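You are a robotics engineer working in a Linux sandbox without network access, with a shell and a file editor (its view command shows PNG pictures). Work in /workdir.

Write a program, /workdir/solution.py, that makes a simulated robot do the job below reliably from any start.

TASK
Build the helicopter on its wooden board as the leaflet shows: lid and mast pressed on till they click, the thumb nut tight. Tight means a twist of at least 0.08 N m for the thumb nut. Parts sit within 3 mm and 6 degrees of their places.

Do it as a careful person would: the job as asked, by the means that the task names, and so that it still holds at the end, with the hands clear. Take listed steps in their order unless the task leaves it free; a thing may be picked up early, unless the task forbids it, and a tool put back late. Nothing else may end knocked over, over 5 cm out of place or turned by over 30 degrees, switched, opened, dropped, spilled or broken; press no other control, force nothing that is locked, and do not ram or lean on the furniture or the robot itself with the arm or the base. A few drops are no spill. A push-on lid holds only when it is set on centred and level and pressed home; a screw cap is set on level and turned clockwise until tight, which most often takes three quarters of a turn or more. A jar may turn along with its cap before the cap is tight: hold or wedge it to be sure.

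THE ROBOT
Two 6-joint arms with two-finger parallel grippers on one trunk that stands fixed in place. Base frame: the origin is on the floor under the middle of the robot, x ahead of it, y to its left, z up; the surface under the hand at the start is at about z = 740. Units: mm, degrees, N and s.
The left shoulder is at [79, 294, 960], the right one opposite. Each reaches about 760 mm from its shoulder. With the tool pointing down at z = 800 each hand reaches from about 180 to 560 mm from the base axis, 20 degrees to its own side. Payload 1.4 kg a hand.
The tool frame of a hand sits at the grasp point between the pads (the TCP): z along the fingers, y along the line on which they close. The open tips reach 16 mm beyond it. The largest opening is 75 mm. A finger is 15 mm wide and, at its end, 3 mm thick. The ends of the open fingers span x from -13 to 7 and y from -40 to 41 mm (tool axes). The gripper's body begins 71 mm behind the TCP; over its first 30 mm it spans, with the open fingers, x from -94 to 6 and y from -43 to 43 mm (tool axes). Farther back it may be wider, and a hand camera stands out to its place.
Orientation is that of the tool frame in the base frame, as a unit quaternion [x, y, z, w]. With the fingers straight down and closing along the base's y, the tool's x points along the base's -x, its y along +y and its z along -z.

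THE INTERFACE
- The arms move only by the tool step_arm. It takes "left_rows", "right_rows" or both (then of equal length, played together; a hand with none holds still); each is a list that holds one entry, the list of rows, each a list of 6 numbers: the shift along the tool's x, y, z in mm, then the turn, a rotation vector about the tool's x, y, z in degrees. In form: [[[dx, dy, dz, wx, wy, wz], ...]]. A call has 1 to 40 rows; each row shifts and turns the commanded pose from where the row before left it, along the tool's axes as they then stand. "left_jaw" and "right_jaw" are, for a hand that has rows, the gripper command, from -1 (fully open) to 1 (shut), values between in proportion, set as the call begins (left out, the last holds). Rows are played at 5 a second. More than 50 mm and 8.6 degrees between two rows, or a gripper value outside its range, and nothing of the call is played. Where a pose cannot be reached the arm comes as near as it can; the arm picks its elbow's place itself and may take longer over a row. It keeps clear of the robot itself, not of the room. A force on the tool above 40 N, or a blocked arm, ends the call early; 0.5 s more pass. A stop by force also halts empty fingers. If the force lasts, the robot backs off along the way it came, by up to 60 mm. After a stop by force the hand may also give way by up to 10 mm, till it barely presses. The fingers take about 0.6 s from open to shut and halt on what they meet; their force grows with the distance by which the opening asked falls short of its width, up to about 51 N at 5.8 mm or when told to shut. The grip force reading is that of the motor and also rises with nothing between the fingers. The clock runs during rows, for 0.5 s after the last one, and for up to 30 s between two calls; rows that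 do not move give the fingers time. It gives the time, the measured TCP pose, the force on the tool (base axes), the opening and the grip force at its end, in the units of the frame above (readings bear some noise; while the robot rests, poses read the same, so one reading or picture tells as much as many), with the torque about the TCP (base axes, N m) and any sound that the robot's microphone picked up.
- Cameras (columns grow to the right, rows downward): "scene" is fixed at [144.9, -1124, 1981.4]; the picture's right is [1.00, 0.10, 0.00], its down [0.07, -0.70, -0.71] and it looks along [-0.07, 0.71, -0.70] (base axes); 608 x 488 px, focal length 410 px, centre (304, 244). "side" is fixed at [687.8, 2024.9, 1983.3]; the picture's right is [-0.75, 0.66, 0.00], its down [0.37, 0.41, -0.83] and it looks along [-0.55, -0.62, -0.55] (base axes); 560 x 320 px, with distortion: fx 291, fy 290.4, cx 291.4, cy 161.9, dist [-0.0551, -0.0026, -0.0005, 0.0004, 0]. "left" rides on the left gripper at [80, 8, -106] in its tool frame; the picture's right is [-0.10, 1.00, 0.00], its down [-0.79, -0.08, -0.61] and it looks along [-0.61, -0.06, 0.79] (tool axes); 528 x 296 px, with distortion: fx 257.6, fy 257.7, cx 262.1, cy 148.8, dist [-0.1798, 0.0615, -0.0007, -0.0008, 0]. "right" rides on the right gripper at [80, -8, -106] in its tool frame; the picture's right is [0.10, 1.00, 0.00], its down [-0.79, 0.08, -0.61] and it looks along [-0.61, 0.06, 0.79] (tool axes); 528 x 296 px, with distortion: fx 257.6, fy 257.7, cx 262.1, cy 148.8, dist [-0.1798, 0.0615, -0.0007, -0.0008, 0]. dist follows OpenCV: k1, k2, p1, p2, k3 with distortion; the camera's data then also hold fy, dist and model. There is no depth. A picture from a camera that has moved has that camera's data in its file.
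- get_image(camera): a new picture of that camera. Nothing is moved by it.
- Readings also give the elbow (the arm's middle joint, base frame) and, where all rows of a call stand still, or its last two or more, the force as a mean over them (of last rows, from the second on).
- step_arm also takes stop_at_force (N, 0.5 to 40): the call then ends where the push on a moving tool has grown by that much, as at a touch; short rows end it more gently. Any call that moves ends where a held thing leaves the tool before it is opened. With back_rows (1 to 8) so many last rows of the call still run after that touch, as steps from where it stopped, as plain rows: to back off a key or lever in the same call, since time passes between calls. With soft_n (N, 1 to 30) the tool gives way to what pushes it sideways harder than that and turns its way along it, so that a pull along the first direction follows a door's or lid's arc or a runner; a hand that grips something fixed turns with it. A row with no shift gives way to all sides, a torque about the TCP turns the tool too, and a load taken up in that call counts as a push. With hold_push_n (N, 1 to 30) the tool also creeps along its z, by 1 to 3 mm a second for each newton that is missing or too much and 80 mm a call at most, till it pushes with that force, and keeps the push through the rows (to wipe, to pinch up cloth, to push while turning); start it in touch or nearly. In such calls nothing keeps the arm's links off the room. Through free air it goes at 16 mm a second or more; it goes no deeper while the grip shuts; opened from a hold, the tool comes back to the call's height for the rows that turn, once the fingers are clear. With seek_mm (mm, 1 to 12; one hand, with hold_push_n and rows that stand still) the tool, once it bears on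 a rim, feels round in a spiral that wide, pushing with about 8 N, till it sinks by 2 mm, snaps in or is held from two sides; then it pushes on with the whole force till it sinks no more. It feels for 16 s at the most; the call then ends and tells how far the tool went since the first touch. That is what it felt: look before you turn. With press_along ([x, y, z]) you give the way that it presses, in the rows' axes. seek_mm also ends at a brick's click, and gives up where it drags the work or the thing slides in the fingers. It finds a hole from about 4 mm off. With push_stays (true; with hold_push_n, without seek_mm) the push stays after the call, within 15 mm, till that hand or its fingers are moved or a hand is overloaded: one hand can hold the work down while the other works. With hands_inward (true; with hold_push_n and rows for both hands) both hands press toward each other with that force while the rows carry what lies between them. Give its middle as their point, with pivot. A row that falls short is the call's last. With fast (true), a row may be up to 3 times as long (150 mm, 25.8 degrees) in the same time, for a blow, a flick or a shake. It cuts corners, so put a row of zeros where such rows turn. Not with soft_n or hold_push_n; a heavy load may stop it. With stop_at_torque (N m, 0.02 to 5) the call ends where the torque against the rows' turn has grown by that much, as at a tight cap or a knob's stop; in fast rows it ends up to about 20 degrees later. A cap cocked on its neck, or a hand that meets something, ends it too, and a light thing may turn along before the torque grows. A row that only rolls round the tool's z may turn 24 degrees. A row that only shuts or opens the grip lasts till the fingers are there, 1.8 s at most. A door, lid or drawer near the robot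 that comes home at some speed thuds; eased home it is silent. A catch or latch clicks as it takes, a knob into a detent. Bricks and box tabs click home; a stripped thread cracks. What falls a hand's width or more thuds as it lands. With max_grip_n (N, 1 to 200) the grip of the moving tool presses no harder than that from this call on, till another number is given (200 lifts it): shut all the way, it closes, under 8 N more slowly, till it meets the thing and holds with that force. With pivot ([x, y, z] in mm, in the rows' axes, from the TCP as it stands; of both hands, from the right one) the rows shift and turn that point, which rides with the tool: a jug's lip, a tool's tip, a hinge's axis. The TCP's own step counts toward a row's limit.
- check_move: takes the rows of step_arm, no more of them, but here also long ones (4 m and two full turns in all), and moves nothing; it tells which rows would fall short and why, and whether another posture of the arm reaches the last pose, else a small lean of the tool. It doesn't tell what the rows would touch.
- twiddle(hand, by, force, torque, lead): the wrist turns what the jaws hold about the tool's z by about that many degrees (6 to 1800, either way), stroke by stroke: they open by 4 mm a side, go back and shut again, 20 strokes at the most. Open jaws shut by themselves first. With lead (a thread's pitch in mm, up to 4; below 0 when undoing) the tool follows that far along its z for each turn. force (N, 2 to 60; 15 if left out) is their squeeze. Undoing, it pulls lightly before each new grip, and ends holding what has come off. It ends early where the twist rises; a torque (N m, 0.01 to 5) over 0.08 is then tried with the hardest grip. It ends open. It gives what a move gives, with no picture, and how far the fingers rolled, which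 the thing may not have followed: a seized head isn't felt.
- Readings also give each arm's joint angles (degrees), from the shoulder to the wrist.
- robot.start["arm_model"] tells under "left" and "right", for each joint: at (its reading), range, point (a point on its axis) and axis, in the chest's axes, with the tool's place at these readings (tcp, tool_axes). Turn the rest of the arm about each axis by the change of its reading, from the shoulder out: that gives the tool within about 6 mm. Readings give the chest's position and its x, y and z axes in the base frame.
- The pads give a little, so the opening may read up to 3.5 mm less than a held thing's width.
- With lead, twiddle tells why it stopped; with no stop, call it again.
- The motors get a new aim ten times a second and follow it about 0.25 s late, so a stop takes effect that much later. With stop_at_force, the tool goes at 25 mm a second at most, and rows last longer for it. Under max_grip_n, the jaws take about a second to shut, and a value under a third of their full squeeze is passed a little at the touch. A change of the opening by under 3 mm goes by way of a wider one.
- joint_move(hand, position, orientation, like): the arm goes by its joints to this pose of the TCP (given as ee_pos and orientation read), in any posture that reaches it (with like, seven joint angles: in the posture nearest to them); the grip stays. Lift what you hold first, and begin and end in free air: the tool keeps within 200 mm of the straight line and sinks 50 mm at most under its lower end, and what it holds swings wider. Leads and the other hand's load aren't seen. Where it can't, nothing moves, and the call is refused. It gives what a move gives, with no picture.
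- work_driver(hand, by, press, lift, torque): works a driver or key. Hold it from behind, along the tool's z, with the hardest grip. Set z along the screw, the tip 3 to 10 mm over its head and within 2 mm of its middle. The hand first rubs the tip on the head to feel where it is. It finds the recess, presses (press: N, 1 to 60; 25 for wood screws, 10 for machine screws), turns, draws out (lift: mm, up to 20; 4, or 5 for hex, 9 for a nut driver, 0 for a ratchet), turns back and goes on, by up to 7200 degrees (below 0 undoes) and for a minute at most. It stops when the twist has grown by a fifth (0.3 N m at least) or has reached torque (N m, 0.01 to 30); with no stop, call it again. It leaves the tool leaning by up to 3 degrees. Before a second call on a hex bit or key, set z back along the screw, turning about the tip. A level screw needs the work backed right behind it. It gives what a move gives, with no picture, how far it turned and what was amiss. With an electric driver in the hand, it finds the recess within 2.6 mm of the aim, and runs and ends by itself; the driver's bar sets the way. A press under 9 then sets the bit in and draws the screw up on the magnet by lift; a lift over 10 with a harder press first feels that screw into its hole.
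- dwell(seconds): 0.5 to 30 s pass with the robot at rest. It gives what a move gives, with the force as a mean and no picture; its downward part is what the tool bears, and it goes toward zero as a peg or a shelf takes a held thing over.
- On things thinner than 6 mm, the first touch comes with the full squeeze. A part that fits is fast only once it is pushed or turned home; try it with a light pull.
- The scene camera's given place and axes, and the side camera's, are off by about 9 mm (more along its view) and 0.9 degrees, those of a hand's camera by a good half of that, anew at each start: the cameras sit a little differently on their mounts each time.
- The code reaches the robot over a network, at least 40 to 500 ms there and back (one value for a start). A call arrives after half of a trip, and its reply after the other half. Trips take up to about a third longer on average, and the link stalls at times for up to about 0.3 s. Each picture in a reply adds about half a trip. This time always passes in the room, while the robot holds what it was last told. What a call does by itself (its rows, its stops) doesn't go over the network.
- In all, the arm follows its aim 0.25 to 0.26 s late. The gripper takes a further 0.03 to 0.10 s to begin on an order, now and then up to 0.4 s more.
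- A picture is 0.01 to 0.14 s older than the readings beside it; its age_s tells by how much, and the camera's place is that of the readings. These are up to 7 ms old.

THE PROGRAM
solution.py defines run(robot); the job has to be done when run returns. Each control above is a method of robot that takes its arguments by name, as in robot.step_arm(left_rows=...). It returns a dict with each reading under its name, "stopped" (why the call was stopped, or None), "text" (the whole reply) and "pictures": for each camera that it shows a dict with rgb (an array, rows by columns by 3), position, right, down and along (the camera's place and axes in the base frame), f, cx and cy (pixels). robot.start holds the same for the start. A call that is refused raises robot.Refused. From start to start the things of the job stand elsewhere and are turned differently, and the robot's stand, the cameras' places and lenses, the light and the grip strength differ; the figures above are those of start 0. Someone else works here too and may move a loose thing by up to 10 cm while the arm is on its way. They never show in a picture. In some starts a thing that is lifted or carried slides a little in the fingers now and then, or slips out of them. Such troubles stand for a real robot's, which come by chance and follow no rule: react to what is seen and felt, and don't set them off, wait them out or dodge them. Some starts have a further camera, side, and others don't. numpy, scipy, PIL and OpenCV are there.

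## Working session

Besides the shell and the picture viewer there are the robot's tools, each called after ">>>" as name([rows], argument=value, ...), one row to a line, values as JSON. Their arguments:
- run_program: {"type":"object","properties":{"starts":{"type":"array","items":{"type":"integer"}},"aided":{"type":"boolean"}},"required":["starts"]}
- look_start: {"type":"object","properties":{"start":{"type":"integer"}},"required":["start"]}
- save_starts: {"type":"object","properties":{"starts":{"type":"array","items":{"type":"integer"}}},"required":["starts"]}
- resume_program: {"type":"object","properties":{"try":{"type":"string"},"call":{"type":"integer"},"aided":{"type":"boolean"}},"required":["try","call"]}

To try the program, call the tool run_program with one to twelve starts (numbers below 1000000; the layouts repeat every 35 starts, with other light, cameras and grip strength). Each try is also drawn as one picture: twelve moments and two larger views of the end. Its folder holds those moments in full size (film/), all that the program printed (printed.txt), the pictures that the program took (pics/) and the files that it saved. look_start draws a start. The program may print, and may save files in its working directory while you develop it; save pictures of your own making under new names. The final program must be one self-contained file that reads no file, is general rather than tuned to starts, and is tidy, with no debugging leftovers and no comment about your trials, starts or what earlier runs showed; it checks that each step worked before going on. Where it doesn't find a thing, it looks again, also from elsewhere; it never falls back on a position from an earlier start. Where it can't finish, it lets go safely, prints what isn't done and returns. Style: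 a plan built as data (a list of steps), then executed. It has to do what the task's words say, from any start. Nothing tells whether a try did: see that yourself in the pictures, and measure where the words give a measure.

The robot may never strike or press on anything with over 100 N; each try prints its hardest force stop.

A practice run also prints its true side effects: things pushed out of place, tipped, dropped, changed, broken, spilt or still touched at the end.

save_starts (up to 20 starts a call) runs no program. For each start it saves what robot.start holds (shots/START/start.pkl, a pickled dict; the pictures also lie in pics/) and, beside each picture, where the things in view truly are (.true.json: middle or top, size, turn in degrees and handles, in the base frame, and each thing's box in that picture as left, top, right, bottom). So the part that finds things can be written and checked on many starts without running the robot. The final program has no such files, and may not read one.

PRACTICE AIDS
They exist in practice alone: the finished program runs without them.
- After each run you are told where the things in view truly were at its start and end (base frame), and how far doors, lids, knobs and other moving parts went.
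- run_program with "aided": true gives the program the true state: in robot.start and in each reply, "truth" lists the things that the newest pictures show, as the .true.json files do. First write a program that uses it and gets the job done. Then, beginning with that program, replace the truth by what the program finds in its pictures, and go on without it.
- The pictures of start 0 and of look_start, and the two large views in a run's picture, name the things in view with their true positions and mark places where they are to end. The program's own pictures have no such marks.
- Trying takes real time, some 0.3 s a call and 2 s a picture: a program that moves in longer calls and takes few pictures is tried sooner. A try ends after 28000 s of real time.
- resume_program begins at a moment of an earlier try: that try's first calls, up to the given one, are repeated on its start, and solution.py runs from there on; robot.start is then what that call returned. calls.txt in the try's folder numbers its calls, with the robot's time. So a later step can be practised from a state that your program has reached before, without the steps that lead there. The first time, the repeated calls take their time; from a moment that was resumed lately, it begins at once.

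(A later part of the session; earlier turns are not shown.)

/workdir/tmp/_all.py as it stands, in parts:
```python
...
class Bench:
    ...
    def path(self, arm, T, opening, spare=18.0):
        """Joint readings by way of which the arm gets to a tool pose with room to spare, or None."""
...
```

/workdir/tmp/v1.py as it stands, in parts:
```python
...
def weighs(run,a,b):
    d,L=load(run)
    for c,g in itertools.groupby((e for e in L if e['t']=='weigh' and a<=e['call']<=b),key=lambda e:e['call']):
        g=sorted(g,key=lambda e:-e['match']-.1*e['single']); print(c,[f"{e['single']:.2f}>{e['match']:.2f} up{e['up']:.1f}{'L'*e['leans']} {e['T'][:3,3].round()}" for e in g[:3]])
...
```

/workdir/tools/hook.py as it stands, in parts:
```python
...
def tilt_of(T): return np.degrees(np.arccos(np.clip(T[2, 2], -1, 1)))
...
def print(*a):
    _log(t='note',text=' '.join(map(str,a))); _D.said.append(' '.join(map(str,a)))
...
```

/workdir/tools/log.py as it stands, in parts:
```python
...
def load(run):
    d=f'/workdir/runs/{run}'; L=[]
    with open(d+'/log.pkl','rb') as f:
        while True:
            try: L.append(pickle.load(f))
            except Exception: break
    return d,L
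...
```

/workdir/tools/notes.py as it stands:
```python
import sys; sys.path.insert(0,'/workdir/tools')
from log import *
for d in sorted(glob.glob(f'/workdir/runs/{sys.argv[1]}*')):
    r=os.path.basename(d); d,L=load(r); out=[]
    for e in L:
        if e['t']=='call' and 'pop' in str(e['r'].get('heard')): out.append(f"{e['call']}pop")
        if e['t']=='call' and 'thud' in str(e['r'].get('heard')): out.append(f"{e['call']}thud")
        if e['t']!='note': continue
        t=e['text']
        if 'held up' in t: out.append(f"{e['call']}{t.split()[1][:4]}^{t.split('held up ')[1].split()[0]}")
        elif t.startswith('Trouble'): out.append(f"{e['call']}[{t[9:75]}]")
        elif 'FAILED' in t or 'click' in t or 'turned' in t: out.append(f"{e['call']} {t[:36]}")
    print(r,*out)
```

>>> run_program(starts=[140,142,143,145,146,147,148,151,153,155,156,157])

```text
start 140: the program ran to its end; ended at 1342 s after 843 calls; force stops 0; side effects: none; picture: runs/024_start140/film.png
truly, at the start (base frame, mm): fuselage middle [368.0, 199.0, 762.0], turned 150.0 degrees; flight cell middle [419.0, 363.0, 765.0], turned -122.0 degrees; flight cell middle [330.0, 389.0, 765.0], turned -79.0 degrees; landing leg middle [521.0, 250.0, 789.0], turned -168.0 degrees; landing leg middle [529.0, 213.0, 789.0], turned -168.0 degrees; landing leg middle [537.0, 176.0, 789.0], turned -168.0 degrees; landing leg middle [545.0, 139.0, 789.0], turned -168.0 degrees; red rotor middle [589.0, -365.0, 748.0], turned -98.0 degrees; mast spacer middle [633.0, -111.0, 748.0], turned -7.0 degrees; blue rotor middle [518.0, -337.0, 748.0], turned -90.0 degrees; mast spacer middle [314.0, -317.0, 748.0], turned 167.0 degrees; solar panel middle [420.0, -456.0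, 748.0], turned 15.0 degrees; fuselage lid middle [316.0, 274.0, 757.0], turned -178.0 degrees; rotor mast middle [437.0, -211.0, 802.0], turned -104.0 degrees; thumb nut middle [377.0, -350.0, 747.0], turned -12.0 degrees
truly, at the end (base frame, mm): fuselage middle [465.0, -20.0, 804.0], turned 91.0 degrees; flight cell middle [466.0, -31.0, 811.0], turned -89.0 degrees; landing leg middle [513.0, 27.0, 809.0], turned 44.0 degrees; landing leg middle [512.0, -67.0, 809.0], turned -46.0 degrees; landing leg middle [418.0, -67.0, 809.0], turned -136.0 degrees; red rotor middle [466.0, -20.0, 882.0], turned -76.0 degrees; mast spacer middle [465.0, -20.0, 898.0], turned -82.0 degrees; blue rotor middle [465.0, -20.0, 914.0], turned -146.0 degrees; solar panel middle [465.0, -20.0, 946.0], turned 0.0 degrees; fuselage lid middle [465.0, -20.0, 837.0], turned 91.0 degrees; rotor mast middle [465.0, -20.0, 904.0], turned 0.0 degrees; thumb nut middle [465.0, -20.0, 962.0], turned 31.0 degrees
last step [15] calls 843 pics 270 t 1342 cpu 176 troubles 0 held 4 {'snap': 3, 'pop': 1} | The helicopter is built.

start 142: the program ran to its end; ended at 384 s after 172 calls; force stops 0; side effects: none; picture: runs/024_start142/film.png
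truly, at the start (base frame, mm): fuselage middle [230.0, 59.0, 762.0], turned 139.0 degrees; flight cell middle [295.0, 216.0, 765.0], turned 35.0 degrees; flight cell middle [201.0, 143.0, 765.0], turned 96.0 degrees; landing leg middle [391.0, 189.0, 789.0], turned 179.0 degrees; landing leg middle [390.0, 151.0, 789.0], turned 179.0 degrees; landing leg middle [390.0, 113.0, 789.0], turned 179.0 degrees; landing leg middle [389.0, 76.0, 789.0], turned 179.0 degrees; red rotor middle [549.0, -429.0, 748.0], turned -75.0 degrees; mast spacer middle [308.0, -408.0, 748.0], turned -32.0 degrees; blue rotor middle [448.0, -450.0, 748.0], turned -91.0 degrees; mast spacer middle [368.0, -440.0, 748.0], turned -72.0 degrees; solar panel middle [312.0, -519.0, 748.0], turned 98.0 degrees; fuselage lid middle [350.0, 308.0, 757.0], turned 18.0 degrees; rotor mast middle [201.0, -529.0, 802.0], turned -137.0 degrees; thumb nut middle [517.0, -171.0, 747.0], turned -109.0 degrees; leg holder middle [439.0, 132.0, 787.0], turned -91.0 degrees
truly, at the end (base frame, mm): fuselage middle [365.0, -120.0, 804.0], turned -90.0 degrees; flight cell middle [364.0, -108.0, 811.0], turned -90.0 degrees; flight cell middle [365.0, -132.0, 811.0], turned 90.0 degrees; landing leg middle [391.0, 189.0, 789.0], turned 179.0 degrees; landing leg middle [390.0, 151.0, 789.0], turned 179.0 degrees; landing leg middle [390.0, 113.0, 789.0], turned 179.0 degrees; landing leg middle [389.0, 76.0, 789.0], turned 179.0 degrees; red rotor middle [549.0, -429.0, 748.0], turned -75.0 degrees; mast spacer middle [308.0, -408.0, 748.0], turned -32.0 degrees; blue rotor middle [448.0, -450.0, 748.0], turned -91.0 degrees; mast spacer middle [368.0, -440.0, 748.0], turned -72.0 degrees; solar panel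 middle [312.0, -519.0, 748.0], turned 98.0 degrees; fuselage lid middle [392.0, 309.0, 757.0], turned 13.0 degrees; rotor mast middle [201.0, -529.0, 802.0], turned -137.0 degrees; thumb nut middle [517.0, -171.0, 747.0], turned -109.0 degrees; leg holder middle [439.0, 132.0, 787.0], turned -91.0 degrees
last step [-3] calls 172 pics 65 t 384 cpu 157 troubles 7 held 0 {'snap': 0, 'pop': 0} | Not done: attach the lid, attach the leg, attach the leg, attach the leg, attach the leg, attach the mast, attach the red rotor, attach the spacer, attach the blue rotor, attach the spacer, attach the panel, attach the nut, tighten the nut

start 143: the program ran to its end; ended at 1404 s after 834 calls; force stops 0; side effects: none; picture: runs/024_start143/film.png
truly, at the start (base frame, mm): fuselage middle [289.0, 126.0, 762.0], turned 121.0 degrees; flight cell middle [429.0, 354.0, 765.0], turned -84.0 degrees; flight cell middle [310.0, 33.0, 765.0], turned 15.0 degrees; landing leg middle [519.0, 327.0, 789.0], turned -161.0 degrees; landing leg middle [531.0, 291.0, 789.0], turned -161.0 degrees; landing leg middle [543.0, 255.0, 789.0], turned -161.0 degrees; landing leg middle [555.0, 219.0, 789.0], turned -161.0 degrees; red rotor middle [589.0, -345.0, 748.0], turned 86.0 degrees; mast spacer middle [291.0, -38.0, 748.0], turned -90.0 degrees; blue rotor middle [515.0, -363.0, 748.0], turned -87.0 degrees; mast spacer middle [278.0, -232.0, 748.0], turned 59.0 degrees; solar panel middle [388.0, -425.0, 748.0], turned 134.0 degrees; fuselage lid middle [422.0, 209.0, 757.0], turned 9.0 degrees; rotor mast middle [397.0, -235.0, 802.0], turned -77.0 degrees; thumb nut middle [316.0, -130.0, 747.0], turned 46.0 degrees; leg holder middle [584.0, 288.0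, 787.0], turned -71.0 degrees
truly, at the end (base frame, mm): fuselage middle [465.0, -20.0, 804.0], turned 90.0 degrees; flight cell middle [465.0, -7.0, 811.0], turned -90.0 degrees; flight cell middle [465.0, -31.0, 811.0], turned -90.0 degrees; landing leg middle [513.0, 28.0, 809.0], turned 44.0 degrees; landing leg middle [512.0, -67.0, 809.0], turned -46.0 degrees; landing leg middle [418.0, 28.0, 809.0], turned 134.0 degrees; landing leg middle [418.0, -66.0, 809.0], turned -136.0 degrees; red rotor middle [465.0, -19.0, 882.0], turned 102.0 degrees; mast spacer middle [465.0, -19.0, 898.0], turned -47.0 degrees; blue rotor middle [465.0, -19.0, 914.0], turned 36.0 degrees; mast spacer middle [465.0, -19.0, 930.0], turned 113.0 degrees; solar panel middle [465.0, -19.0, 946.0], turned 179.0 degrees; fuselage lid middle [465.0, -19.0, 837.0], turned -89.0 degrees; rotor mast middle [465.0, -19.0, 904.0], turned 2.0 degrees; thumb nut middle [465.0, -19.0, 962.0], turned -25.0 degrees; leg holder middle [586.0, 289.0, 787.0], turned -72.0 degrees
last step [15] calls 834 pics 270 t 1404 cpu 163 troubles 0 held 0 {'snap': 4, 'pop': 2} | The helicopter is built.

start 145: the program ran to its end; ended at 1553 s after 843 calls; force stops 0; side effects: none; picture: runs/024_start145/film.png
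truly, at the start (base frame, mm): fuselage middle [297.0, 63.0, 762.0], turned -93.0 degrees; flight cell middle [275.0, 139.0, 765.0], turned 115.0 degrees; flight cell middle [402.0, 375.0, 765.0], turned 106.0 degrees; landing leg middle [573.0, 257.0, 789.0], turned 162.0 degrees; landing leg middle [562.0, 221.0, 789.0], turned 162.0 degrees; landing leg middle [550.0, 185.0, 789.0], turned 162.0 degrees; landing leg middle [539.0, 148.0, 789.0], turned 162.0 degrees; red rotor middle [593.0, -405.0, 748.0], turned -99.0 degrees; mast spacer middle [372.0, -354.0, 748.0], turned -19.0 degrees; blue rotor middle [472.0, -366.0, 748.0], turned -83.0 degrees; mast spacer middle [267.0, -63.0, 748.0], turned 26.0 degrees; solar panel middle [352.0, -480.0, 748.0], turned -50.0 degrees; fuselage lid middle [380.0, 189.0, 757.0], turned -168.0 degrees; rotor mast middle [290.0, -176.0, 802.0], turned 29.0 degrees; thumb nut middle [344.0, -304.0, 747.0], turned -57.0 degrees; build board middle [465.0, -70.0, 765.0], turned -90.0 degrees
truly, at the end (base frame, mm): fuselage middle [465.0, -70.0, 804.0], turned -89.0 degrees; flight cell middle [465.0, -82.0, 811.0], turned 91.0 degrees; flight cell middle [465.0, -58.0, 811.0], turned 91.0 degrees; landing leg middle [512.0, -23.0, 809.0], turned 45.0 degrees; landing leg middle [512.0, -117.0, 809.0], turned -45.0 degrees; landing leg middle [418.0, -23.0, 809.0], turned 134.0 degrees; landing leg middle [418.0, -117.0, 809.0], turned -135.0 degrees; red rotor middle [466.0, -70.0, 882.0], turned -74.0 degrees; blue rotor middle [465.0, -70.0, 914.0], turned 36.0 degrees; mast spacer middle [465.0, -70.0, 898.0], turned -33.0 degrees; solar panel middle [465.0, -70.0, 946.0], turned 93.0 degrees; fuselage lid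 middle [465.0, -70.0, 837.0], turned 91.0 degrees; rotor mast middle [465.0, -70.0, 904.0], turned 1.0 degrees; thumb nut middle [465.0, -70.0, 962.0], turned -98.0 degrees
last step [15] calls 843 pics 267 t 1553 cpu 168 troubles 0 held 0 {'snap': 3, 'pop': 1} | The helicopter is built.

start 146: the program ran to its end; ended at 1877 s after 884 calls; force stops 0; side effects: none; picture: runs/024_start146/film.png
truly, at the start (base frame, mm): fuselage middle [301.0, -125.0, 762.0], turned -93.0 degrees; flight cell middle [319.0, 300.0, 765.0], turned -67.0 degrees; flight cell middle [307.0, 170.0, 765.0], turned -21.0 degrees; landing leg middle [430.0, 281.0, 789.0], turned 169.0 degrees; landing leg middle [423.0, 243.0, 789.0], turned 169.0 degrees; landing leg middle [416.0, 206.0, 789.0], turned 169.0 degrees; landing leg middle [409.0, 169.0, 789.0], turned 169.0 degrees; red rotor middle [579.0, -380.0, 748.0], turned -88.0 degrees; mast spacer middle [512.0, -259.0, 748.0], turned 8.0 degrees; blue rotor middle [493.0, -458.0, 748.0], turned 102.0 degrees; mast spacer middle [381.0, -326.0, 748.0], turned -114.0 degrees; solar panel middle [362.0, -472.0, 748.0], turned -50.0 degrees; fuselage lid middle [300.0, 46.0, 757.0], turned -77.0 degrees; rotor mast middle [393.0, -262.0, 802.0], turned 5.0 degrees; thumb nut middle [326.0, -328.0, 747.0], turned 58.0 degrees; leg holder middle [468.0, 216.0, 787.0], turned -101.0 degrees
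truly, at the end (base frame, mm): fuselage middle [465.0, -70.0, 804.0], turned -89.0 degrees; flight cell middle [466.0, -81.0, 811.0], turned -89.0 degrees; flight cell middle [465.0, -58.0, 811.0], turned -89.0 degrees; landing leg middle [418.0, -117.0, 809.0], turned -136.0 degrees; landing leg middle [418.0, -22.0, 809.0], turned 134.0 degrees; landing leg middle [512.0, -117.0, 809.0], turned -46.0 degrees; landing leg middle [512.0, -22.0, 809.0], turned 45.0 degrees; red rotor middle [465.0, -70.0, 882.0], turned -74.0 degrees; mast spacer middle [465.0, -69.0, 898.0], turned -113.0 degrees; blue rotor middle [465.0, -69.0, 914.0], turned -143.0 degrees; solar panel middle [465.0, -70.0, 946.0], turned 92.0 degrees; fuselage lid middle [465.0, -70.0, 837.0], turned -89.0 degrees; rotor mast middle [465.0, -70.0, 904.0], turned 2.0 degrees; thumb nut middle [465.0, -70.0, 962.0], turned 15.0 degrees; leg holder middle [471.0, 218.0, 787.0], turned -100.0 degrees
last step [15] calls 884 pics 263 t 1877 cpu 178 troubles 0 held 0 {'snap': 3, 'pop': 1} | The helicopter is built.

start 147: the program ran to its end; ended at 1396 s after 792 calls; force stops 0; side effects: none; picture: runs/024_start147/film.png
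truly, at the start (base frame, mm): fuselage middle [306.0, 102.0, 762.0], turned -44.0 degrees; flight cell middle [574.0, 17.0, 765.0], turned -46.0 degrees; flight cell middle [574.0, 203.0, 765.0], turned 59.0 degrees; landing leg middle [437.0, 234.0, 789.0], turned -173.0 degrees; landing leg middle [442.0, 196.0, 789.0], turned -173.0 degrees; landing leg middle [447.0, 159.0, 789.0], turned -173.0 degrees; landing leg middle [451.0, 121.0, 789.0], turned -173.0 degrees; red rotor middle [589.0, -250.0, 748.0], turned -88.0 degrees; mast spacer middle [232.0, -320.0, 748.0], turned -35.0 degrees; blue rotor middle [506.0, -405.0, 748.0], turned -94.0 degrees; mast spacer middle [230.0, -134.0, 748.0], turned 85.0 degrees; solar panel middle [357.0, -456.0, 748.0], turned 122.0 degrees; fuselage lid middle [313.0, 384.0, 757.0], turned -129.0 degrees; rotor mast middle [311.0, -240.0, 802.0], turned -56.0 degrees; thumb nut middle [280.0, -328.0, 747.0], turned 1.0 degrees; build board middle [415.0, -70.0, 765.0], turned -90.0 degrees
truly, at the end (base frame, mm): fuselage middle [415.0, -70.0, 804.0], turned -89.0 degrees; landing leg middle [462.0, -23.0, 809.0], turned 44.0 degrees; landing leg middle [462.0, -117.0, 809.0], turned -46.0 degrees; landing leg middle [368.0, -23.0, 809.0], turned 134.0 degrees; landing leg middle [367.0, -117.0, 809.0], turned -136.0 degrees; red rotor middle [414.0, -70.0, 882.0], turned -74.0 degrees; blue rotor middle [415.0, -70.0, 914.0], turned 34.0 degrees; mast spacer middle [415.0, -70.0, 898.0], turned 69.0 degrees; solar panel middle [415.0, -70.0, 946.0], turned -179.0 degrees; fuselage lid middle [415.0, -70.0, 837.0], turned 91.0 degrees; rotor mast middle [415.0, -70.0, 904.0], turned 5.0 degrees; thumb nut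 middle [415.0, -70.0, 962.0], turned -29.0 degrees; leg holder middle [496.0, 186.0, 787.0], turned -84.0 degrees
last step [15] calls 792 pics 257 t 1396 cpu 167 troubles 0 held 0 {'snap': 3, 'pop': 1} | The helicopter is built.

start 148: the program ran to its end; ended at 1595 s after 813 calls; force stops 0; side effects: none; picture: runs/024_start148/film.png
truly, at the start (base frame, mm): fuselage middle [226.0, -141.0, 762.0], turned 0.0 degrees; flight cell middle [350.0, 365.0, 765.0], turned -45.0 degrees; flight cell middle [508.0, 396.0, 765.0], turned -20.0 degrees; landing leg middle [477.0, 258.0, 789.0], turned -166.0 degrees; landing leg middle [486.0, 221.0, 789.0], turned -166.0 degrees; landing leg middle [495.0, 184.0, 789.0], turned -166.0 degrees; landing leg middle [504.0, 147.0, 789.0], turned -166.0 degrees; red rotor middle [505.0, -334.0, 748.0], turned -90.0 degrees; mast spacer middle [346.0, 168.0, 748.0], turned 8.0 degrees; blue rotor middle [394.0, -306.0, 748.0], turned 95.0 degrees; solar panel middle [287.0, -417.0, 748.0], turned 158.0 degrees; fuselage lid middle [258.0, 405.0, 757.0], turned 66.0 degrees; rotor mast middle [604.0, -349.0, 802.0], turned 96.0 degrees; thumb nut middle [608.0, -79.0, 747.0], turned 78.0 degrees; build board middle [415.0, -20.0, 765.0], turned -90.0 degrees; leg holder middle [538.0, 215.0, 787.0], turned -76.0 degrees
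truly, at the end (base frame, mm): fuselage middle [415.0, -20.0, 804.0], turned 90.0 degrees; flight cell middle [415.0, -32.0, 811.0], turned -90.0 degrees; flight cell middle [415.0, -8.0, 811.0], turned -90.0 degrees; landing leg middle [368.0, 27.0, 809.0], turned 134.0 degrees; landing leg middle [369.0, -69.0, 809.0], turned -133.0 degrees; red rotor middle [415.0, -20.0, 882.0], turned 106.0 degrees; blue rotor middle [415.0, -20.0, 914.0], turned 36.0 degrees; mast spacer middle [415.0, -20.0, 898.0], turned -167.0 degrees; solar panel middle [415.0, -20.0, 946.0], turned -89.0 degrees; fuselage lid middle [415.0, -20.0, 837.0], turned -89.0 degrees; rotor mast middle [415.0, -20.0, 904.0], turned 93.0 degrees; thumb nut middle [415.0, -20.0, 962.0], turned 80.0 degrees; leg holder middle [540.0, 216.0, 787.0], turned -77.0 degrees
last step [15] calls 813 pics 253 t 1595 cpu 216 troubles 0 held 0 {'snap': 4, 'pop': 2} | The helicopter is built.

start 151: the program ran to its end; ended at 1308 s after 789 calls; force stops 0; side effects: none; picture: runs/024_start151/film.png
truly, at the start (base frame, mm): fuselage middle [239.0, -134.0, 762.0], turned -52.0 degrees; flight cell middle [308.0, 311.0, 765.0], turned 146.0 degrees; flight cell middle [257.0, 228.0, 765.0], turned 99.0 degrees; landing leg middle [525.0, 321.0, 789.0], turned 158.0 degrees; landing leg middle [511.0, 285.0, 789.0], turned 158.0 degrees; landing leg middle [497.0, 250.0, 789.0], turned 158.0 degrees; landing leg middle [482.0, 215.0, 789.0], turned 158.0 degrees; red rotor middle [575.0, -283.0, 748.0], turned -96.0 degrees; mast spacer middle [573.0, -13.0, 748.0], turned 100.0 degrees; blue rotor middle [459.0, -299.0, 748.0], turned -98.0 degrees; mast spacer middle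 [239.0, 47.0, 748.0], turned -7.0 degrees; solar panel middle [258.0, -327.0, 748.0], turned -7.0 degrees; fuselage lid middle [469.0, 418.0, 757.0], turned -69.0 degrees; rotor mast middle [368.0, -220.0, 802.0], turned -5.0 degrees; thumb nut middle [357.0, -311.0, 747.0], turned -179.0 degrees; build board middle [415.0, -20.0, 765.0], turned -90.0 degrees
truly, at the end (base frame, mm): fuselage middle [415.0, -20.0, 804.0], turned 91.0 degrees; flight cell middle [414.0, -8.0, 811.0], turned 91.0 degrees; flight cell middle [415.0, -31.0, 811.0], turned 90.0 degrees; landing leg middle [462.0, 27.0, 809.0], turned 45.0 degrees; landing leg middle [462.0, -68.0, 809.0], turned -47.0 degrees; landing leg middle [368.0, 28.0, 809.0], turned 134.0 degrees; landing leg middle [367.0, -67.0, 809.0], turned -136.0 degrees; red rotor middle [415.0, -20.0, 882.0], turned -78.0 degrees; mast spacer middle [415.0, -20.0, 898.0], turned 102.0 degrees; blue rotor middle [415.0, -20.0, 914.0], turned -144.0 degrees; mast spacer middle [415.0, -20.0, 930.0], turned -51.0 degrees; solar panel middle [415.0, -20.0, 946.0], turned 91.0 degrees; fuselage lid middle [415.0, -20.0, 837.0], turned -89.0 degrees; rotor mast middle [415.0, -20.0, 904.0], turned 94.0 degrees; thumb nut middle [415.0, -20.0, 962.0], turned -89.0 degrees; leg holder middle [552.0, 250.0, 787.0], turned -113.0 degrees
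last step [15] calls 789 pics 250 t 1308 cpu 179 troubles 0 held 0 {'snap': 3, 'pop': 1} | The helicopter is built.

start 153: the program ran to its end; ended at 1434 s after 822 calls; force stops 0; side effects: none; picture: runs/024_start153/film.png
truly, at the start (base frame, mm): fuselage middle [396.0, 432.0, 762.0], turned 39.0 degrees; flight cell middle [432.0, 238.0, 765.0], turned -169.0 degrees; flight cell middle [394.0, 139.0, 765.0], turned 172.0 degrees; landing leg middle [519.0, 270.0, 789.0], turned -155.0 degrees; landing leg middle [535.0, 236.0, 789.0], turned -155.0 degrees; landing leg middle [551.0, 201.0, 789.0], turned -155.0 degrees; landing leg middle [567.0, 167.0, 789.0], turned -155.0 degrees; red rotor middle [647.0, -241.0, 748.0], turned 95.0 degrees; mast spacer middle [308.0, -141.0, 748.0], turned -115.0 degrees; blue rotor middle [508.0, -406.0, 748.0], turned -79.0 degrees; mast spacer middle [401.0, -401.0, 748.0], turned -166.0 degrees; solar panel middle [339.0, -527.0, 748.0], turned 160.0 degrees; fuselage lid middle [344.0, 234.0, 757.0], turned 17.0 degrees; rotor mast middle [365.0, -243.0, 802.0], turned 81.0 degrees; thumb nut middle [335.0, -360.0, 747.0], turned 33.0 degrees; leg holder middle [588.0, 239.0, 787.0], turned -65.0 degrees
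truly, at the end (base frame, mm): fuselage middle [465.0, -70.0, 804.0], turned -91.0 degrees; flight cell middle [465.0, -58.0, 811.0], turned 90.0 degrees; flight cell middle [465.0, -82.0, 811.0], turned 90.0 degrees; landing leg middle [513.0, -23.0, 809.0], turned 44.0 degrees; landing leg middle [511.0, -118.0, 809.0], turned -46.0 degrees; landing leg middle [419.0, -22.0, 809.0], turned 134.0 degrees; landing leg middle [418.0, -117.0, 809.0], turned -136.0 degrees; red rotor middle [465.0, -70.0, 882.0], turned 101.0 degrees; mast spacer middle [465.0, -70.0, 898.0], turned 168.0 degrees; blue rotor middle [465.0, -70.0, 914.0], turned -146.0 degrees; solar panel middle [465.0, -70.0, 946.0], turned -91.0 degrees; fuselage lid middle [465.0, -70.0, 837.0], turned -91.0 degrees; rotor mast middle [465.0, -70.0, 904.0], turned 89.0 degrees; thumb nut middle [465.0, -70.0, 962.0], turned 2.0 degrees; leg holder middle [588.0, 240.0, 787.0], turned -68.0 degrees
last step [15] calls 822 pics 254 t 1434 cpu 180 troubles 0 held 0 {'snap': 3, 'pop': 1} | The helicopter is built.

start 155: the program ran to its end; ended at 1476 s after 874 calls; force stops 0; side effects: none; picture: runs/024_start155/film.png
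truly, at the start (base frame, mm): fuselage middle [568.0, 294.0, 762.0], turned -5.0 degrees; flight cell middle [290.0, -138.0, 765.0], turned 148.0 degrees; flight cell middle [337.0, 23.0, 765.0], turned -151.0 degrees; landing leg middle [495.0, 221.0, 789.0], turned 155.0 degrees; landing leg middle [479.0, 186.0, 789.0], turned 155.0 degrees; landing leg middle [463.0, 152.0, 789.0], turned 155.0 degrees; landing leg middle [447.0, 117.0, 789.0], turned 155.0 degrees; red rotor middle [651.0, -431.0, 748.0], turned -86.0 degrees; mast spacer middle [290.0, -52.0, 748.0], turned -14.0 degrees; blue rotor middle [469.0, -435.0, 748.0], turned 89.0 degrees; mast spacer middle [252.0, -453.0, 748.0], turned 97.0 degrees; solar panel middle [345.0, -431.0, 748.0], turned -101.0 degrees; fuselage lid middle [419.0, 366.0, 757.0], turned -129.0 degrees; rotor mast middle [370.0, -319.0, 802.0], turned -65.0 degrees; thumb nut middle [283.0, -298.0, 747.0], turned -129.0 degrees; leg holder middle [516.0, 148.0, 787.0], turned -115.0 degrees
truly, at the end (base frame, mm): fuselage middle [465.0, -120.0, 804.0], turned -89.0 degrees; landing leg middle [418.0, -167.0, 809.0], turned -136.0 degrees; landing leg middle [512.0, -168.0, 809.0], turned -46.0 degrees; landing leg middle [512.0, -72.0, 809.0], turned 46.0 degrees; red rotor middle [465.0, -120.0, 882.0], turned -75.0 degrees; mast spacer middle [465.0, -120.0, 898.0], turned -74.0 degrees; blue rotor middle [465.0, -120.0, 914.0], turned 34.0 degrees; solar panel middle [465.0, -120.0, 946.0], turned -90.0 degrees; fuselage lid middle [465.0, -120.0, 838.0], turned 91.0 degrees; rotor mast middle [465.0, -120.0, 904.0], turned 0.0 degrees; thumb nut middle [465.0, -120.0, 962.0], turned 132.0 degrees; leg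 holder middle [520.0, 150.0, 787.0], turned -116.0 degrees; build board middle [465.0, -120.0, 765.0], turned -90.0 degrees
last step [15] calls 874 pics 268 t 1476 cpu 172 troubles 0 held 1 {'snap': 2, 'pop': 0} | The helicopter is built.

start 156: the program ran to its end; ended at 1603 s after 866 calls; force stops 0; side effects: none; picture: runs/024_start156/film.png
truly, at the start (base frame, mm): fuselage middle [329.0, 202.0, 762.0], turned 129.0 degrees; flight cell middle [251.0, 250.0, 765.0], turned 27.0 degrees; flight cell middle [309.0, 105.0, 765.0], turned 71.0 degrees; landing leg middle [476.0, 247.0, 789.0], turned -173.0 degrees; landing leg middle [480.0, 210.0, 789.0], turned -173.0 degrees; landing leg middle [485.0, 172.0, 789.0], turned -173.0 degrees; landing leg middle [489.0, 134.0, 789.0], turned -173.0 degrees; red rotor middle [592.0, -367.0, 748.0], turned -71.0 degrees; mast spacer middle [255.0, -31.0, 748.0], turned -166.0 degrees; blue rotor middle [451.0, -408.0, 748.0], turned -103.0 degrees; mast spacer middle [230.0, -106.0, 748.0], turned -178.0 degrees; solar panel middle [276.0, -335.0, 748.0], turned 80.0 degrees; fuselage lid middle [350.0, 428.0, 757.0], turned -30.0 degrees; rotor mast middle [230.0, -220.0, 802.0], turned 93.0 degrees; thumb nut middle [300.0, -218.0, 747.0], turned -153.0 degrees; build board middle [415.0, -70.0, 765.0], turned -90.0 degrees
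truly, at the end (base frame, mm): fuselage middle [415.0, -70.0, 804.0], turned 91.0 degrees; flight cell middle [415.0, -58.0, 811.0], turned 91.0 degrees; landing leg middle [368.0, -117.0, 809.0], turned -136.0 degrees; landing leg middle [368.0, -22.0, 809.0], turned 134.0 degrees; landing leg middle [462.0, -117.0, 809.0], turned -46.0 degrees; landing leg middle [462.0, -23.0, 809.0], turned 44.0 degrees; red rotor middle [415.0, -70.0, 882.0], turned -77.0 degrees; mast spacer middle [415.0, -70.0, 898.0], turned 166.0 degrees; blue rotor middle [415.0, -70.0, 914.0], turned -145.0 degrees; solar panel middle [415.0, -70.0, 946.0], turned -180.0 degrees; fuselage lid middle [415.0, -70.0, 837.0], turned -89.0 degrees; rotor mast middle [415.0, -70.0, 904.0], turned -179.0 degrees; thumb nut middle [415.0, -70.0, 962.0], turned 88.0 degrees; leg holder middle [535.0, 198.0, 787.0], turned -84.0 degrees
last step [15] calls 866 pics 263 t 1602 cpu 178 troubles 0 held 0 {'snap': 3, 'pop': 1} | The helicopter is built.

start 157: the program ran to its end; ended at 1650 s after 870 calls; force stops 0; side effects: none; picture: runs/024_start157/film.png
truly, at the start (base frame, mm): fuselage middle [304.0, 100.0, 762.0], turned 162.0 degrees; flight cell middle [330.0, 292.0, 765.0], turned -15.0 degrees; flight cell middle [556.0, 238.0, 765.0], turned 142.0 degrees; landing leg middle [460.0, 160.0, 789.0], turned 171.0 degrees; landing leg middle [454.0, 122.0, 789.0], turned 171.0 degrees; landing leg middle [448.0, 85.0, 789.0], turned 171.0 degrees; landing leg middle [442.0, 47.0, 789.0], turned 171.0 degrees; red rotor middle [583.0, -454.0, 748.0], turned -81.0 degrees; mast spacer middle [321.0, -343.0, 748.0], turned 36.0 degrees; blue rotor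 middle [477.0, -447.0, 748.0], turned -101.0 degrees; mast spacer middle [521.0, -265.0, 748.0], turned 159.0 degrees; solar panel middle [339.0, -493.0, 748.0], turned -126.0 degrees; fuselage lid middle [286.0, 2.0, 757.0], turned 27.0 degrees; rotor mast middle [281.0, -101.0, 802.0], turned -142.0 degrees; thumb nut middle [390.0, -331.0, 747.0], turned 51.0 degrees; build board middle [465.0, -120.0, 765.0], turned -90.0 degrees
truly, at the end (base frame, mm): fuselage middle [465.0, -120.0, 804.0], turned -89.0 degrees; flight cell middle [465.0, -109.0, 811.0], turned 90.0 degrees; landing leg middle [418.0, -167.0, 809.0], turned -136.0 degrees; landing leg middle [418.0, -73.0, 809.0], turned 134.0 degrees; landing leg middle [512.0, -168.0, 809.0], turned -46.0 degrees; landing leg middle [512.0, -73.0, 809.0], turned 44.0 degrees; red rotor middle [465.0, -120.0, 882.0], turned 106.0 degrees; mast spacer middle [465.0, -120.0, 898.0], turned 157.0 degrees; blue rotor middle [465.0, -120.0, 914.0], turned -143.0 degrees; mast spacer middle [465.0, -120.0, 930.0], turned 148.0 degrees; solar panel middle [465.0, -120.0, 946.0], turned -85.0 degrees; fuselage lid middle [465.0, -120.0, 837.0], turned 91.0 degrees; rotor mast middle [465.0, -120.0, 904.0], turned -95.0 degrees; thumb nut middle [465.0, -120.0, 962.0], turned 97.0 degrees; build board middle [465.0, -120.0, 765.0], turned -90.0 degrees
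last step [15] calls 870 pics 266 t 1650 cpu 227 troubles 1 held 1 {'snap': 3, 'pop': 1} | The helicopter is built.
```

```bash
cd /workdir; cat tmp/ps.txt | cut -c1-160 | head -14; python tools/notes.py 024 2>&1 | cut -c1-220 | head -80
```

```text
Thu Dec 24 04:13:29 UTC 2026
USER       PID %CPU %MEM    VSZ   RSS TTY      STAT START   TIME COMMAND
root         1  0.3  0.3  67700 15192 ?        S<Ll Dec23   4:13 /process_api --firecracker-init --addr 0.0.0.0:2024 --max-ws-buffer-size 32768 --block-local-co
root     23324  0.3  0.0      0     0 ?        I    Dec23   1:06 [kdamond.0]
root        51  0.1  0.0      0     0 ?        S    Dec23   1:40 [kswapd0]
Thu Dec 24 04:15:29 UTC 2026
USER       PID %CPU %MEM    VSZ   RSS TTY      STAT START   TIME COMMAND
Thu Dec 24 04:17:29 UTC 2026
USER       PID %CPU %MEM    VSZ   RSS TTY      STAT START   TIME COMMAND
024_start140 544pop 545spac^41.8 559spac^40.5 580spac^41.2 669nut^2.2
024_start142 166thud 166[the lid has slipped out of the jaws.] 171[no grasp of the lid is within reach.] 171[no grasp of the lid is within reach.] 171[no grasp of the lid is within reach.] 171[no grasp of the lid is with
024_start143 433pop 829pop
024_start145 442pop
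024_start146 448pop
024_start147 391pop
024_start148 398pop 808pop
024_start151 624pop
024_start153 412pop
024_start155 193lid^11.6
024_start156 451pop
024_start157 432mast^10.0 454pop 553[the blue rotor is not where it was.]
```

View /workdir/runs/024_start142/film.png

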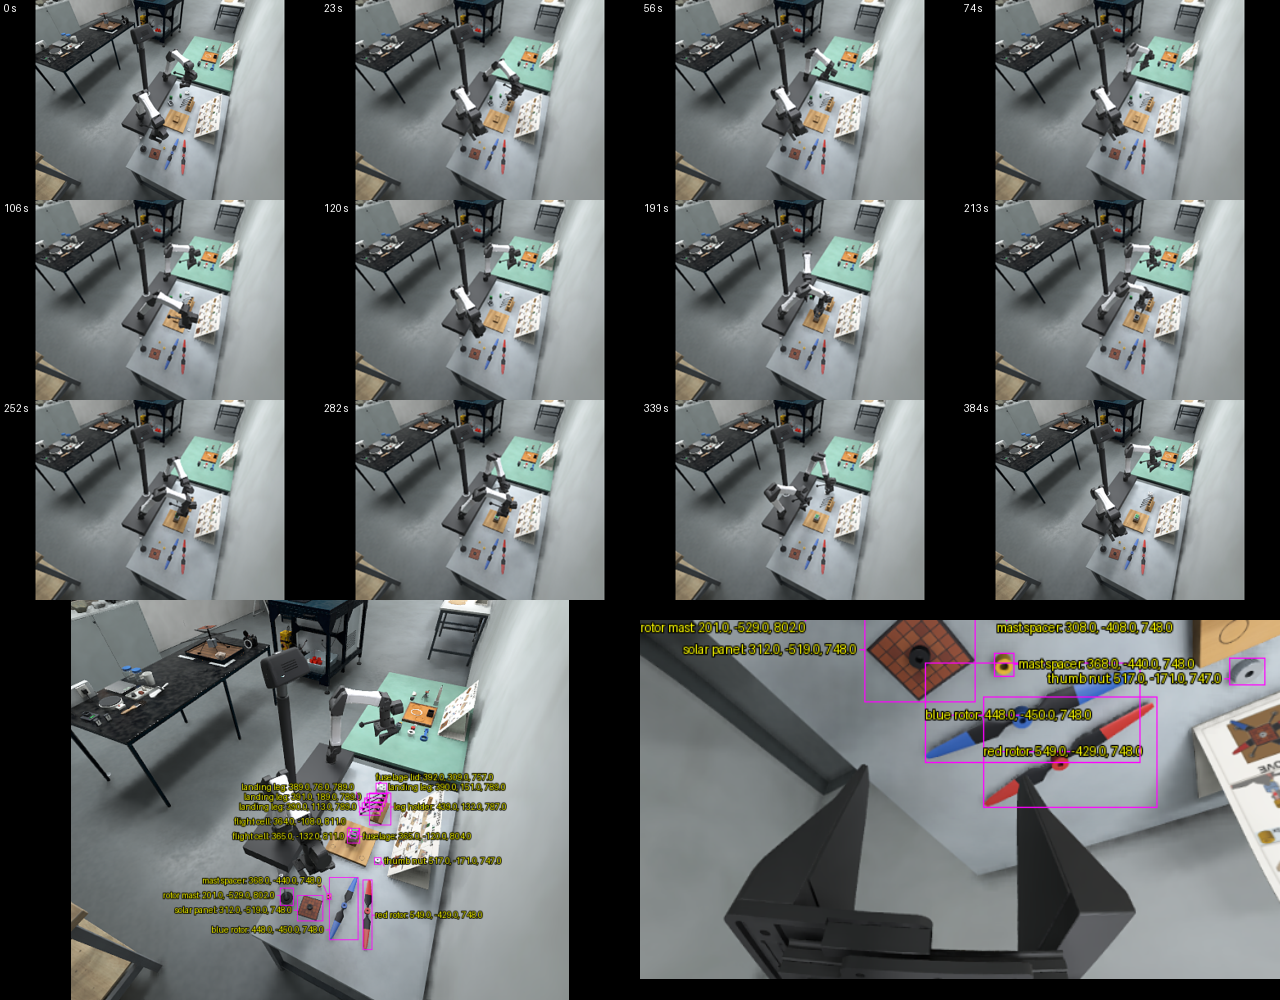

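```bash
cd /workdir; export OMP_NUM_THREADS=1 OPENBLAS_NUM_THREADS=1; python tools/log.py 024_start142 158 175 2>&1 | cut -c1-230 | head -70; cat tmp/v1.py; cat tools/moment.py; cat tmp/t90.py
```

```text
158   l lid4 True m0.42 n370 s0 step 0.0 -0.3 0.5 0.1 0.0 0.1 sig 1.0 0.9 0.9 0.3 0.3 0.6
159 l 7 p 341.2 306.7 774.5 lag -1.5 -0.8 0.1 0.4d F 0 0 2 w 59.6  
160   l lid4 True m0.43 n367 s0 step -0.2 0.2 0.4 0.1 -0.0 0.1 sig 1.0 0.9 0.9 0.3 0.3 0.6
161 l 3 p 343.5 307.5 762.5 lag -2.7 -1.4 0.3 0.3d F -2 1 2 w 59.6  
162 l 2 p 347.4 309.1 756.5 lag -1.6 -0.8 0.3 0.4d F -2 -1 1 w 59.6  
163 l 4 p 348.2 309.0 756.2 lag -0.8 -0.9 -0.0 0.3d F -1 -0 1 w 45.4  
164 l 6 p 349.4 309.2 780.3 lag -0.4 -0.6 -0.7 0.3d F -0 -0 -3 w 45.4  
165   l lid4 True m0.48 n343 s0 step -0.6 0.1 0.5 0.1 0.1 -0.0 sig 1.4 0.9 1.2 0.9 1.5 1.0
165 ## plan lid left cost -3.0 drop 0 tilt 20 pad [ 1. -0. 12.] relay None cpu 0
166 l 32 p 426.0 263.9 875.9 lag 59.7 384.1 -1.9 94.4d F 3 -1 1 w 0.0 stopped in row 13 (left hand): the held thing left the tool; the commanded pose is now the measured one thud
166 ## Trouble: the lid has slipped out of the jaws.
167 r 17 p 289.6 -464.2 1008.4 lag -1.1 -2.5 0.4 0.7d F -1 1 -2 w 74.9  
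168 l 15 p 407.0 335.7 926.5 lag 0.7 0.4 0.5 0.5d F -2 -1 0 w 75.0  
170 l 14 p 315.2 312.3 925.0 lag -0.0 -0.4 -0.2 1.3d F 2 -0 -0 w 75.0  
171 ## Found: lid 0.68 up -1.0 leans at [384. 314. 729.]
171 ## Trouble: no grasp of the lid is within reach.
171 ## Trouble: no grasp of the lid is within reach.
171 ## Trouble: no grasp of the lid is within reach.
171 ## Trouble: no grasp of the lid is within reach.
171 ## Trouble: no grasp of the lid is within reach.
171 ## Trouble: no grasp of the lid is within reach.
171 ## 3 lid FAILED t=366 pics=65 cpu=157
172 l 9 p 293.0 442.7 997.9 lag 2.0 0.3 -3.1 0.7d F -0 0 -1 w 75.0  
172 ## Not done: attach the lid, attach the leg, attach the leg, attach the leg, attach the leg, attach the mast, attach the red rotor, attach the spacer, attach the blue rotor, attach the spacer, attach the panel, attach the nut,
import sys; sys.path.insert(0,'/workdir/tools')
from log import *
def pics(items,cols=3,out='/workdir/tmp/m.png'):
    ims=[];lab=[]
    for run,c in items:
        d,L=load(run); e=min((e for e in L if e['t']=='look'),key=lambda e:abs(e['call']-c)); ims.append(draw(d,L,e,dot=6)); lab.append(f"{run[-3:]} {e['call']} {e['hand']}")
    montage(ims,out,cols,1,lab)
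def weighs(run,a,b):
    d,L=load(run)
    for c,g in itertools.groupby((e for e in L if e['t']=='weigh' and a<=e['call']<=b),key=lambda e:e['call']):
        g=sorted(g,key=lambda e:-e['match']-.1*e['single']); print(c,[f"{e['single']:.2f}>{e['match']:.2f} up{e['up']:.1f}{'L'*e['leans']} {e['T'][:3,3].round()}" for e in g[:3]])
if __name__=='__main__':
    pics([(f'{sys.argv[1]}_start{x.split(":")[0]}',int(x.split(':')[1])) for x in sys.argv[2:]])
"""A bench as it stood at a logged look."""
import sys; sys.path.insert(0,'/workdir/tools')
from log import *
class Dummy:
    class Refused(Exception): pass
def moment(run,call,cache={}):
    if run not in cache: cache[run]=load(run)
    d,L=cache[run]; e=min((e for e in L if e['t']=='look'),key=lambda e:abs(e['call']-call))
    r=Dummy(); r.start=pickle.load(open(d+'/start.pkl','rb'))['start']; b=Bench(r)
    for t,(n,T,placed,built) in zip(b.things,e['things']):
        t.put(b.room,T,(.5,.5,.2,.1,.1,.5)); t.known,t.built,t.match=placed,built,0.7*placed
    for a,(T,C,w,q,err) in zip(b.arms,e['arms']):
        a.tool.errors=err.copy(); a.tool.q=q; a.tool.local=a.tool.model(q); a.tool.parent.put(b.room,T@inv(a.tool.local),np.zeros(6)+.05)
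        a.camera.put(a.tool,inv(T)@C,(.5,.5,.5,.1,.1,.1)); a.opening=w
        b.room.P[a.tool.slots]=0; b.room.P[:,a.tool.slots]=0
    arm=b.arms[e['hand']=='right']; arm.view=view_of(d,L,e); b.note_spread()
    return b,arm,e
import sys; sys.path.insert(0,'/workdir/tools')
from moment import *
import dev
def test(run,name,calls,spot,idx=0,pics=None):
    scans=[]
    for c in calls:
        b,arm,e=moment(run,c); t=[x for x in b.named(name) if not x.built][idx]; t.known=False; t.match=0; t.put(b.room,t.T,np.zeros(6))
        R=Recovery(b,t); t0=time.time(); s=R.scan(arm); G=R.guesses(s,np.array(spot,float),150); scans.append((s,G,R,b,arm))
        print(run,e['call'],e['hand'],arm.view.T[:3,3].round(),f'{time.time()-t0:.0f}s',[f"{g.match:.2f} up{g.rest[2,2]:.1f}/{g.rest[2,1]:.0f} {g.T[:3,3].round()} {yaw_of(g.T):.0f}" for g in G[:4]])
    for (s1,G1,R,b,arm),(s2,G2,*_) in itertools.combinations(scans,2):
        G=G1[:6]+G2[:6]; G+=[g._replace(leans=True) for g in G if g.rest[2,2]<.9]; t0=time.time()
        W=sorted((R.weigh(g,s1,s2) for g in G),key=lambda g:-(g.match+.03*g.rest[2,2]-.07*g.leans))
        seen=[];out=[]
        for g in W:
            k=(round(g.rest[2,2],1),round(g.rest[2,1]),g.leans,*(g.T[:2,3]//15))
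            if k not in seen and g.match>0: seen.append(k); out.append(f"{g.match:.2f} up{g.rest[2,2]:.1f}/{g.rest[2,1]:.0f}{'L'*g.leans} {g.T[:3,3].round()} {yaw_of(g.T):.0f} t{tilt_of(g.T):.0f}")
        print('  both',f'{time.time()-t0:.0f}s',out[:5])
if __name__=='__main__':
    for run,a,b in (('021_start129',140,175),('021_start114',340,372),('021_start109',100,260)):
        d,L=load(run); print(run,[(e['call'],e['hand'][0]) for e in L if e['t']=='look' and a<=e['call']<=b])
    test('021_start129','cell',(145,148,150),(358,290))
    test('021_start114','leg',(341,343,345),(350,15),-1)
```

```bash
cd /workdir; export OMP_NUM_THREADS=1 OPENBLAS_NUM_THREADS=1; python - <<'E'
import sys; sys.path.insert(0,'tmp')
from v1 import *
weighs('024_start142',160,175)
d,L=load('024_start142')
for e in L:
    if e['t']=='weigh': print(e['call'],f"{e['single']:.2f}>{e['match']:.2f} up{e['up']:.1f}{'L'*e['leans']} {e['T'][:3,3].round()} tilt {tilt_of(e['T']):.0f}")
import glob
fs=sorted(glob.glob(d+'/pics/*.png'))[-2:]; print(fs)
from PIL import Image
ims=[Image.open(f).convert('RGB') for f in fs]
W=Image.new('RGB',(1056,1184))
for i,im in enumerate(ims): W.paste(im.resize((1056,592),Image.LANCZOS),(0,592*i))
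W.save('tmp/m.png')
E
```

```text
171 ['0.63>0.68 up-1.0L [384. 314. 729.]', '0.63>0.68 up-1.0L [384. 314. 729.]', '0.63>0.68 up-1.0L [384. 314. 729.]']
171 0.63>0.53 up-1.0 [383. 315. 740.] tilt 0
171 0.63>0.53 up-1.0 [383. 314. 740.] tilt 0
171 0.55>0.51 up1.0 [385. 315. 740.] tilt 0
171 0.39>0.41 up-1.0 [385. 310. 740.] tilt 0
171 0.34>0.00 up-1.0 [383. 316. 740.] tilt 0
171 0.32>0.00 up1.0 [386. 315. 740.] tilt 0
171 0.63>0.53 up-1.0 [382. 314. 740.] tilt 0
171 0.63>0.52 up-1.0 [382. 314. 740.] tilt 0
171 0.50>0.52 up1.0 [385. 315. 740.] tilt 0
171 0.42>0.00 up-1.0 [376. 308. 740.] tilt 0
171 0.42>0.00 up-1.0 [376. 308. 740.] tilt 0
171 0.36>0.00 up0.0 [375. 313. 740.] tilt 0
171 0.63>0.68 up-1.0L [384. 314. 729.] tilt 3
171 0.63>0.68 up-1.0L [384. 314. 729.] tilt 3
171 0.39>0.48 up-1.0L [391. 310. 727.] tilt 3
171 0.34>0.38 up-1.0L [392. 318. 726.] tilt 9
171 0.63>0.68 up-1.0L [384. 314. 729.] tilt 3
171 0.63>0.68 up-1.0L [384. 314. 729.] tilt 3
171 0.42>0.48 up-1.0L [391. 310. 727.] tilt 3
171 0.42>0.48 up-1.0L [390. 310. 727.] tilt 3
171 0.36>0.00 up0.0L [373. 313. 747.] tilt 4
['/workdir/runs/024_start142/pics/194_left.png', '/workdir/runs/024_start142/pics/197_left.png']
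```

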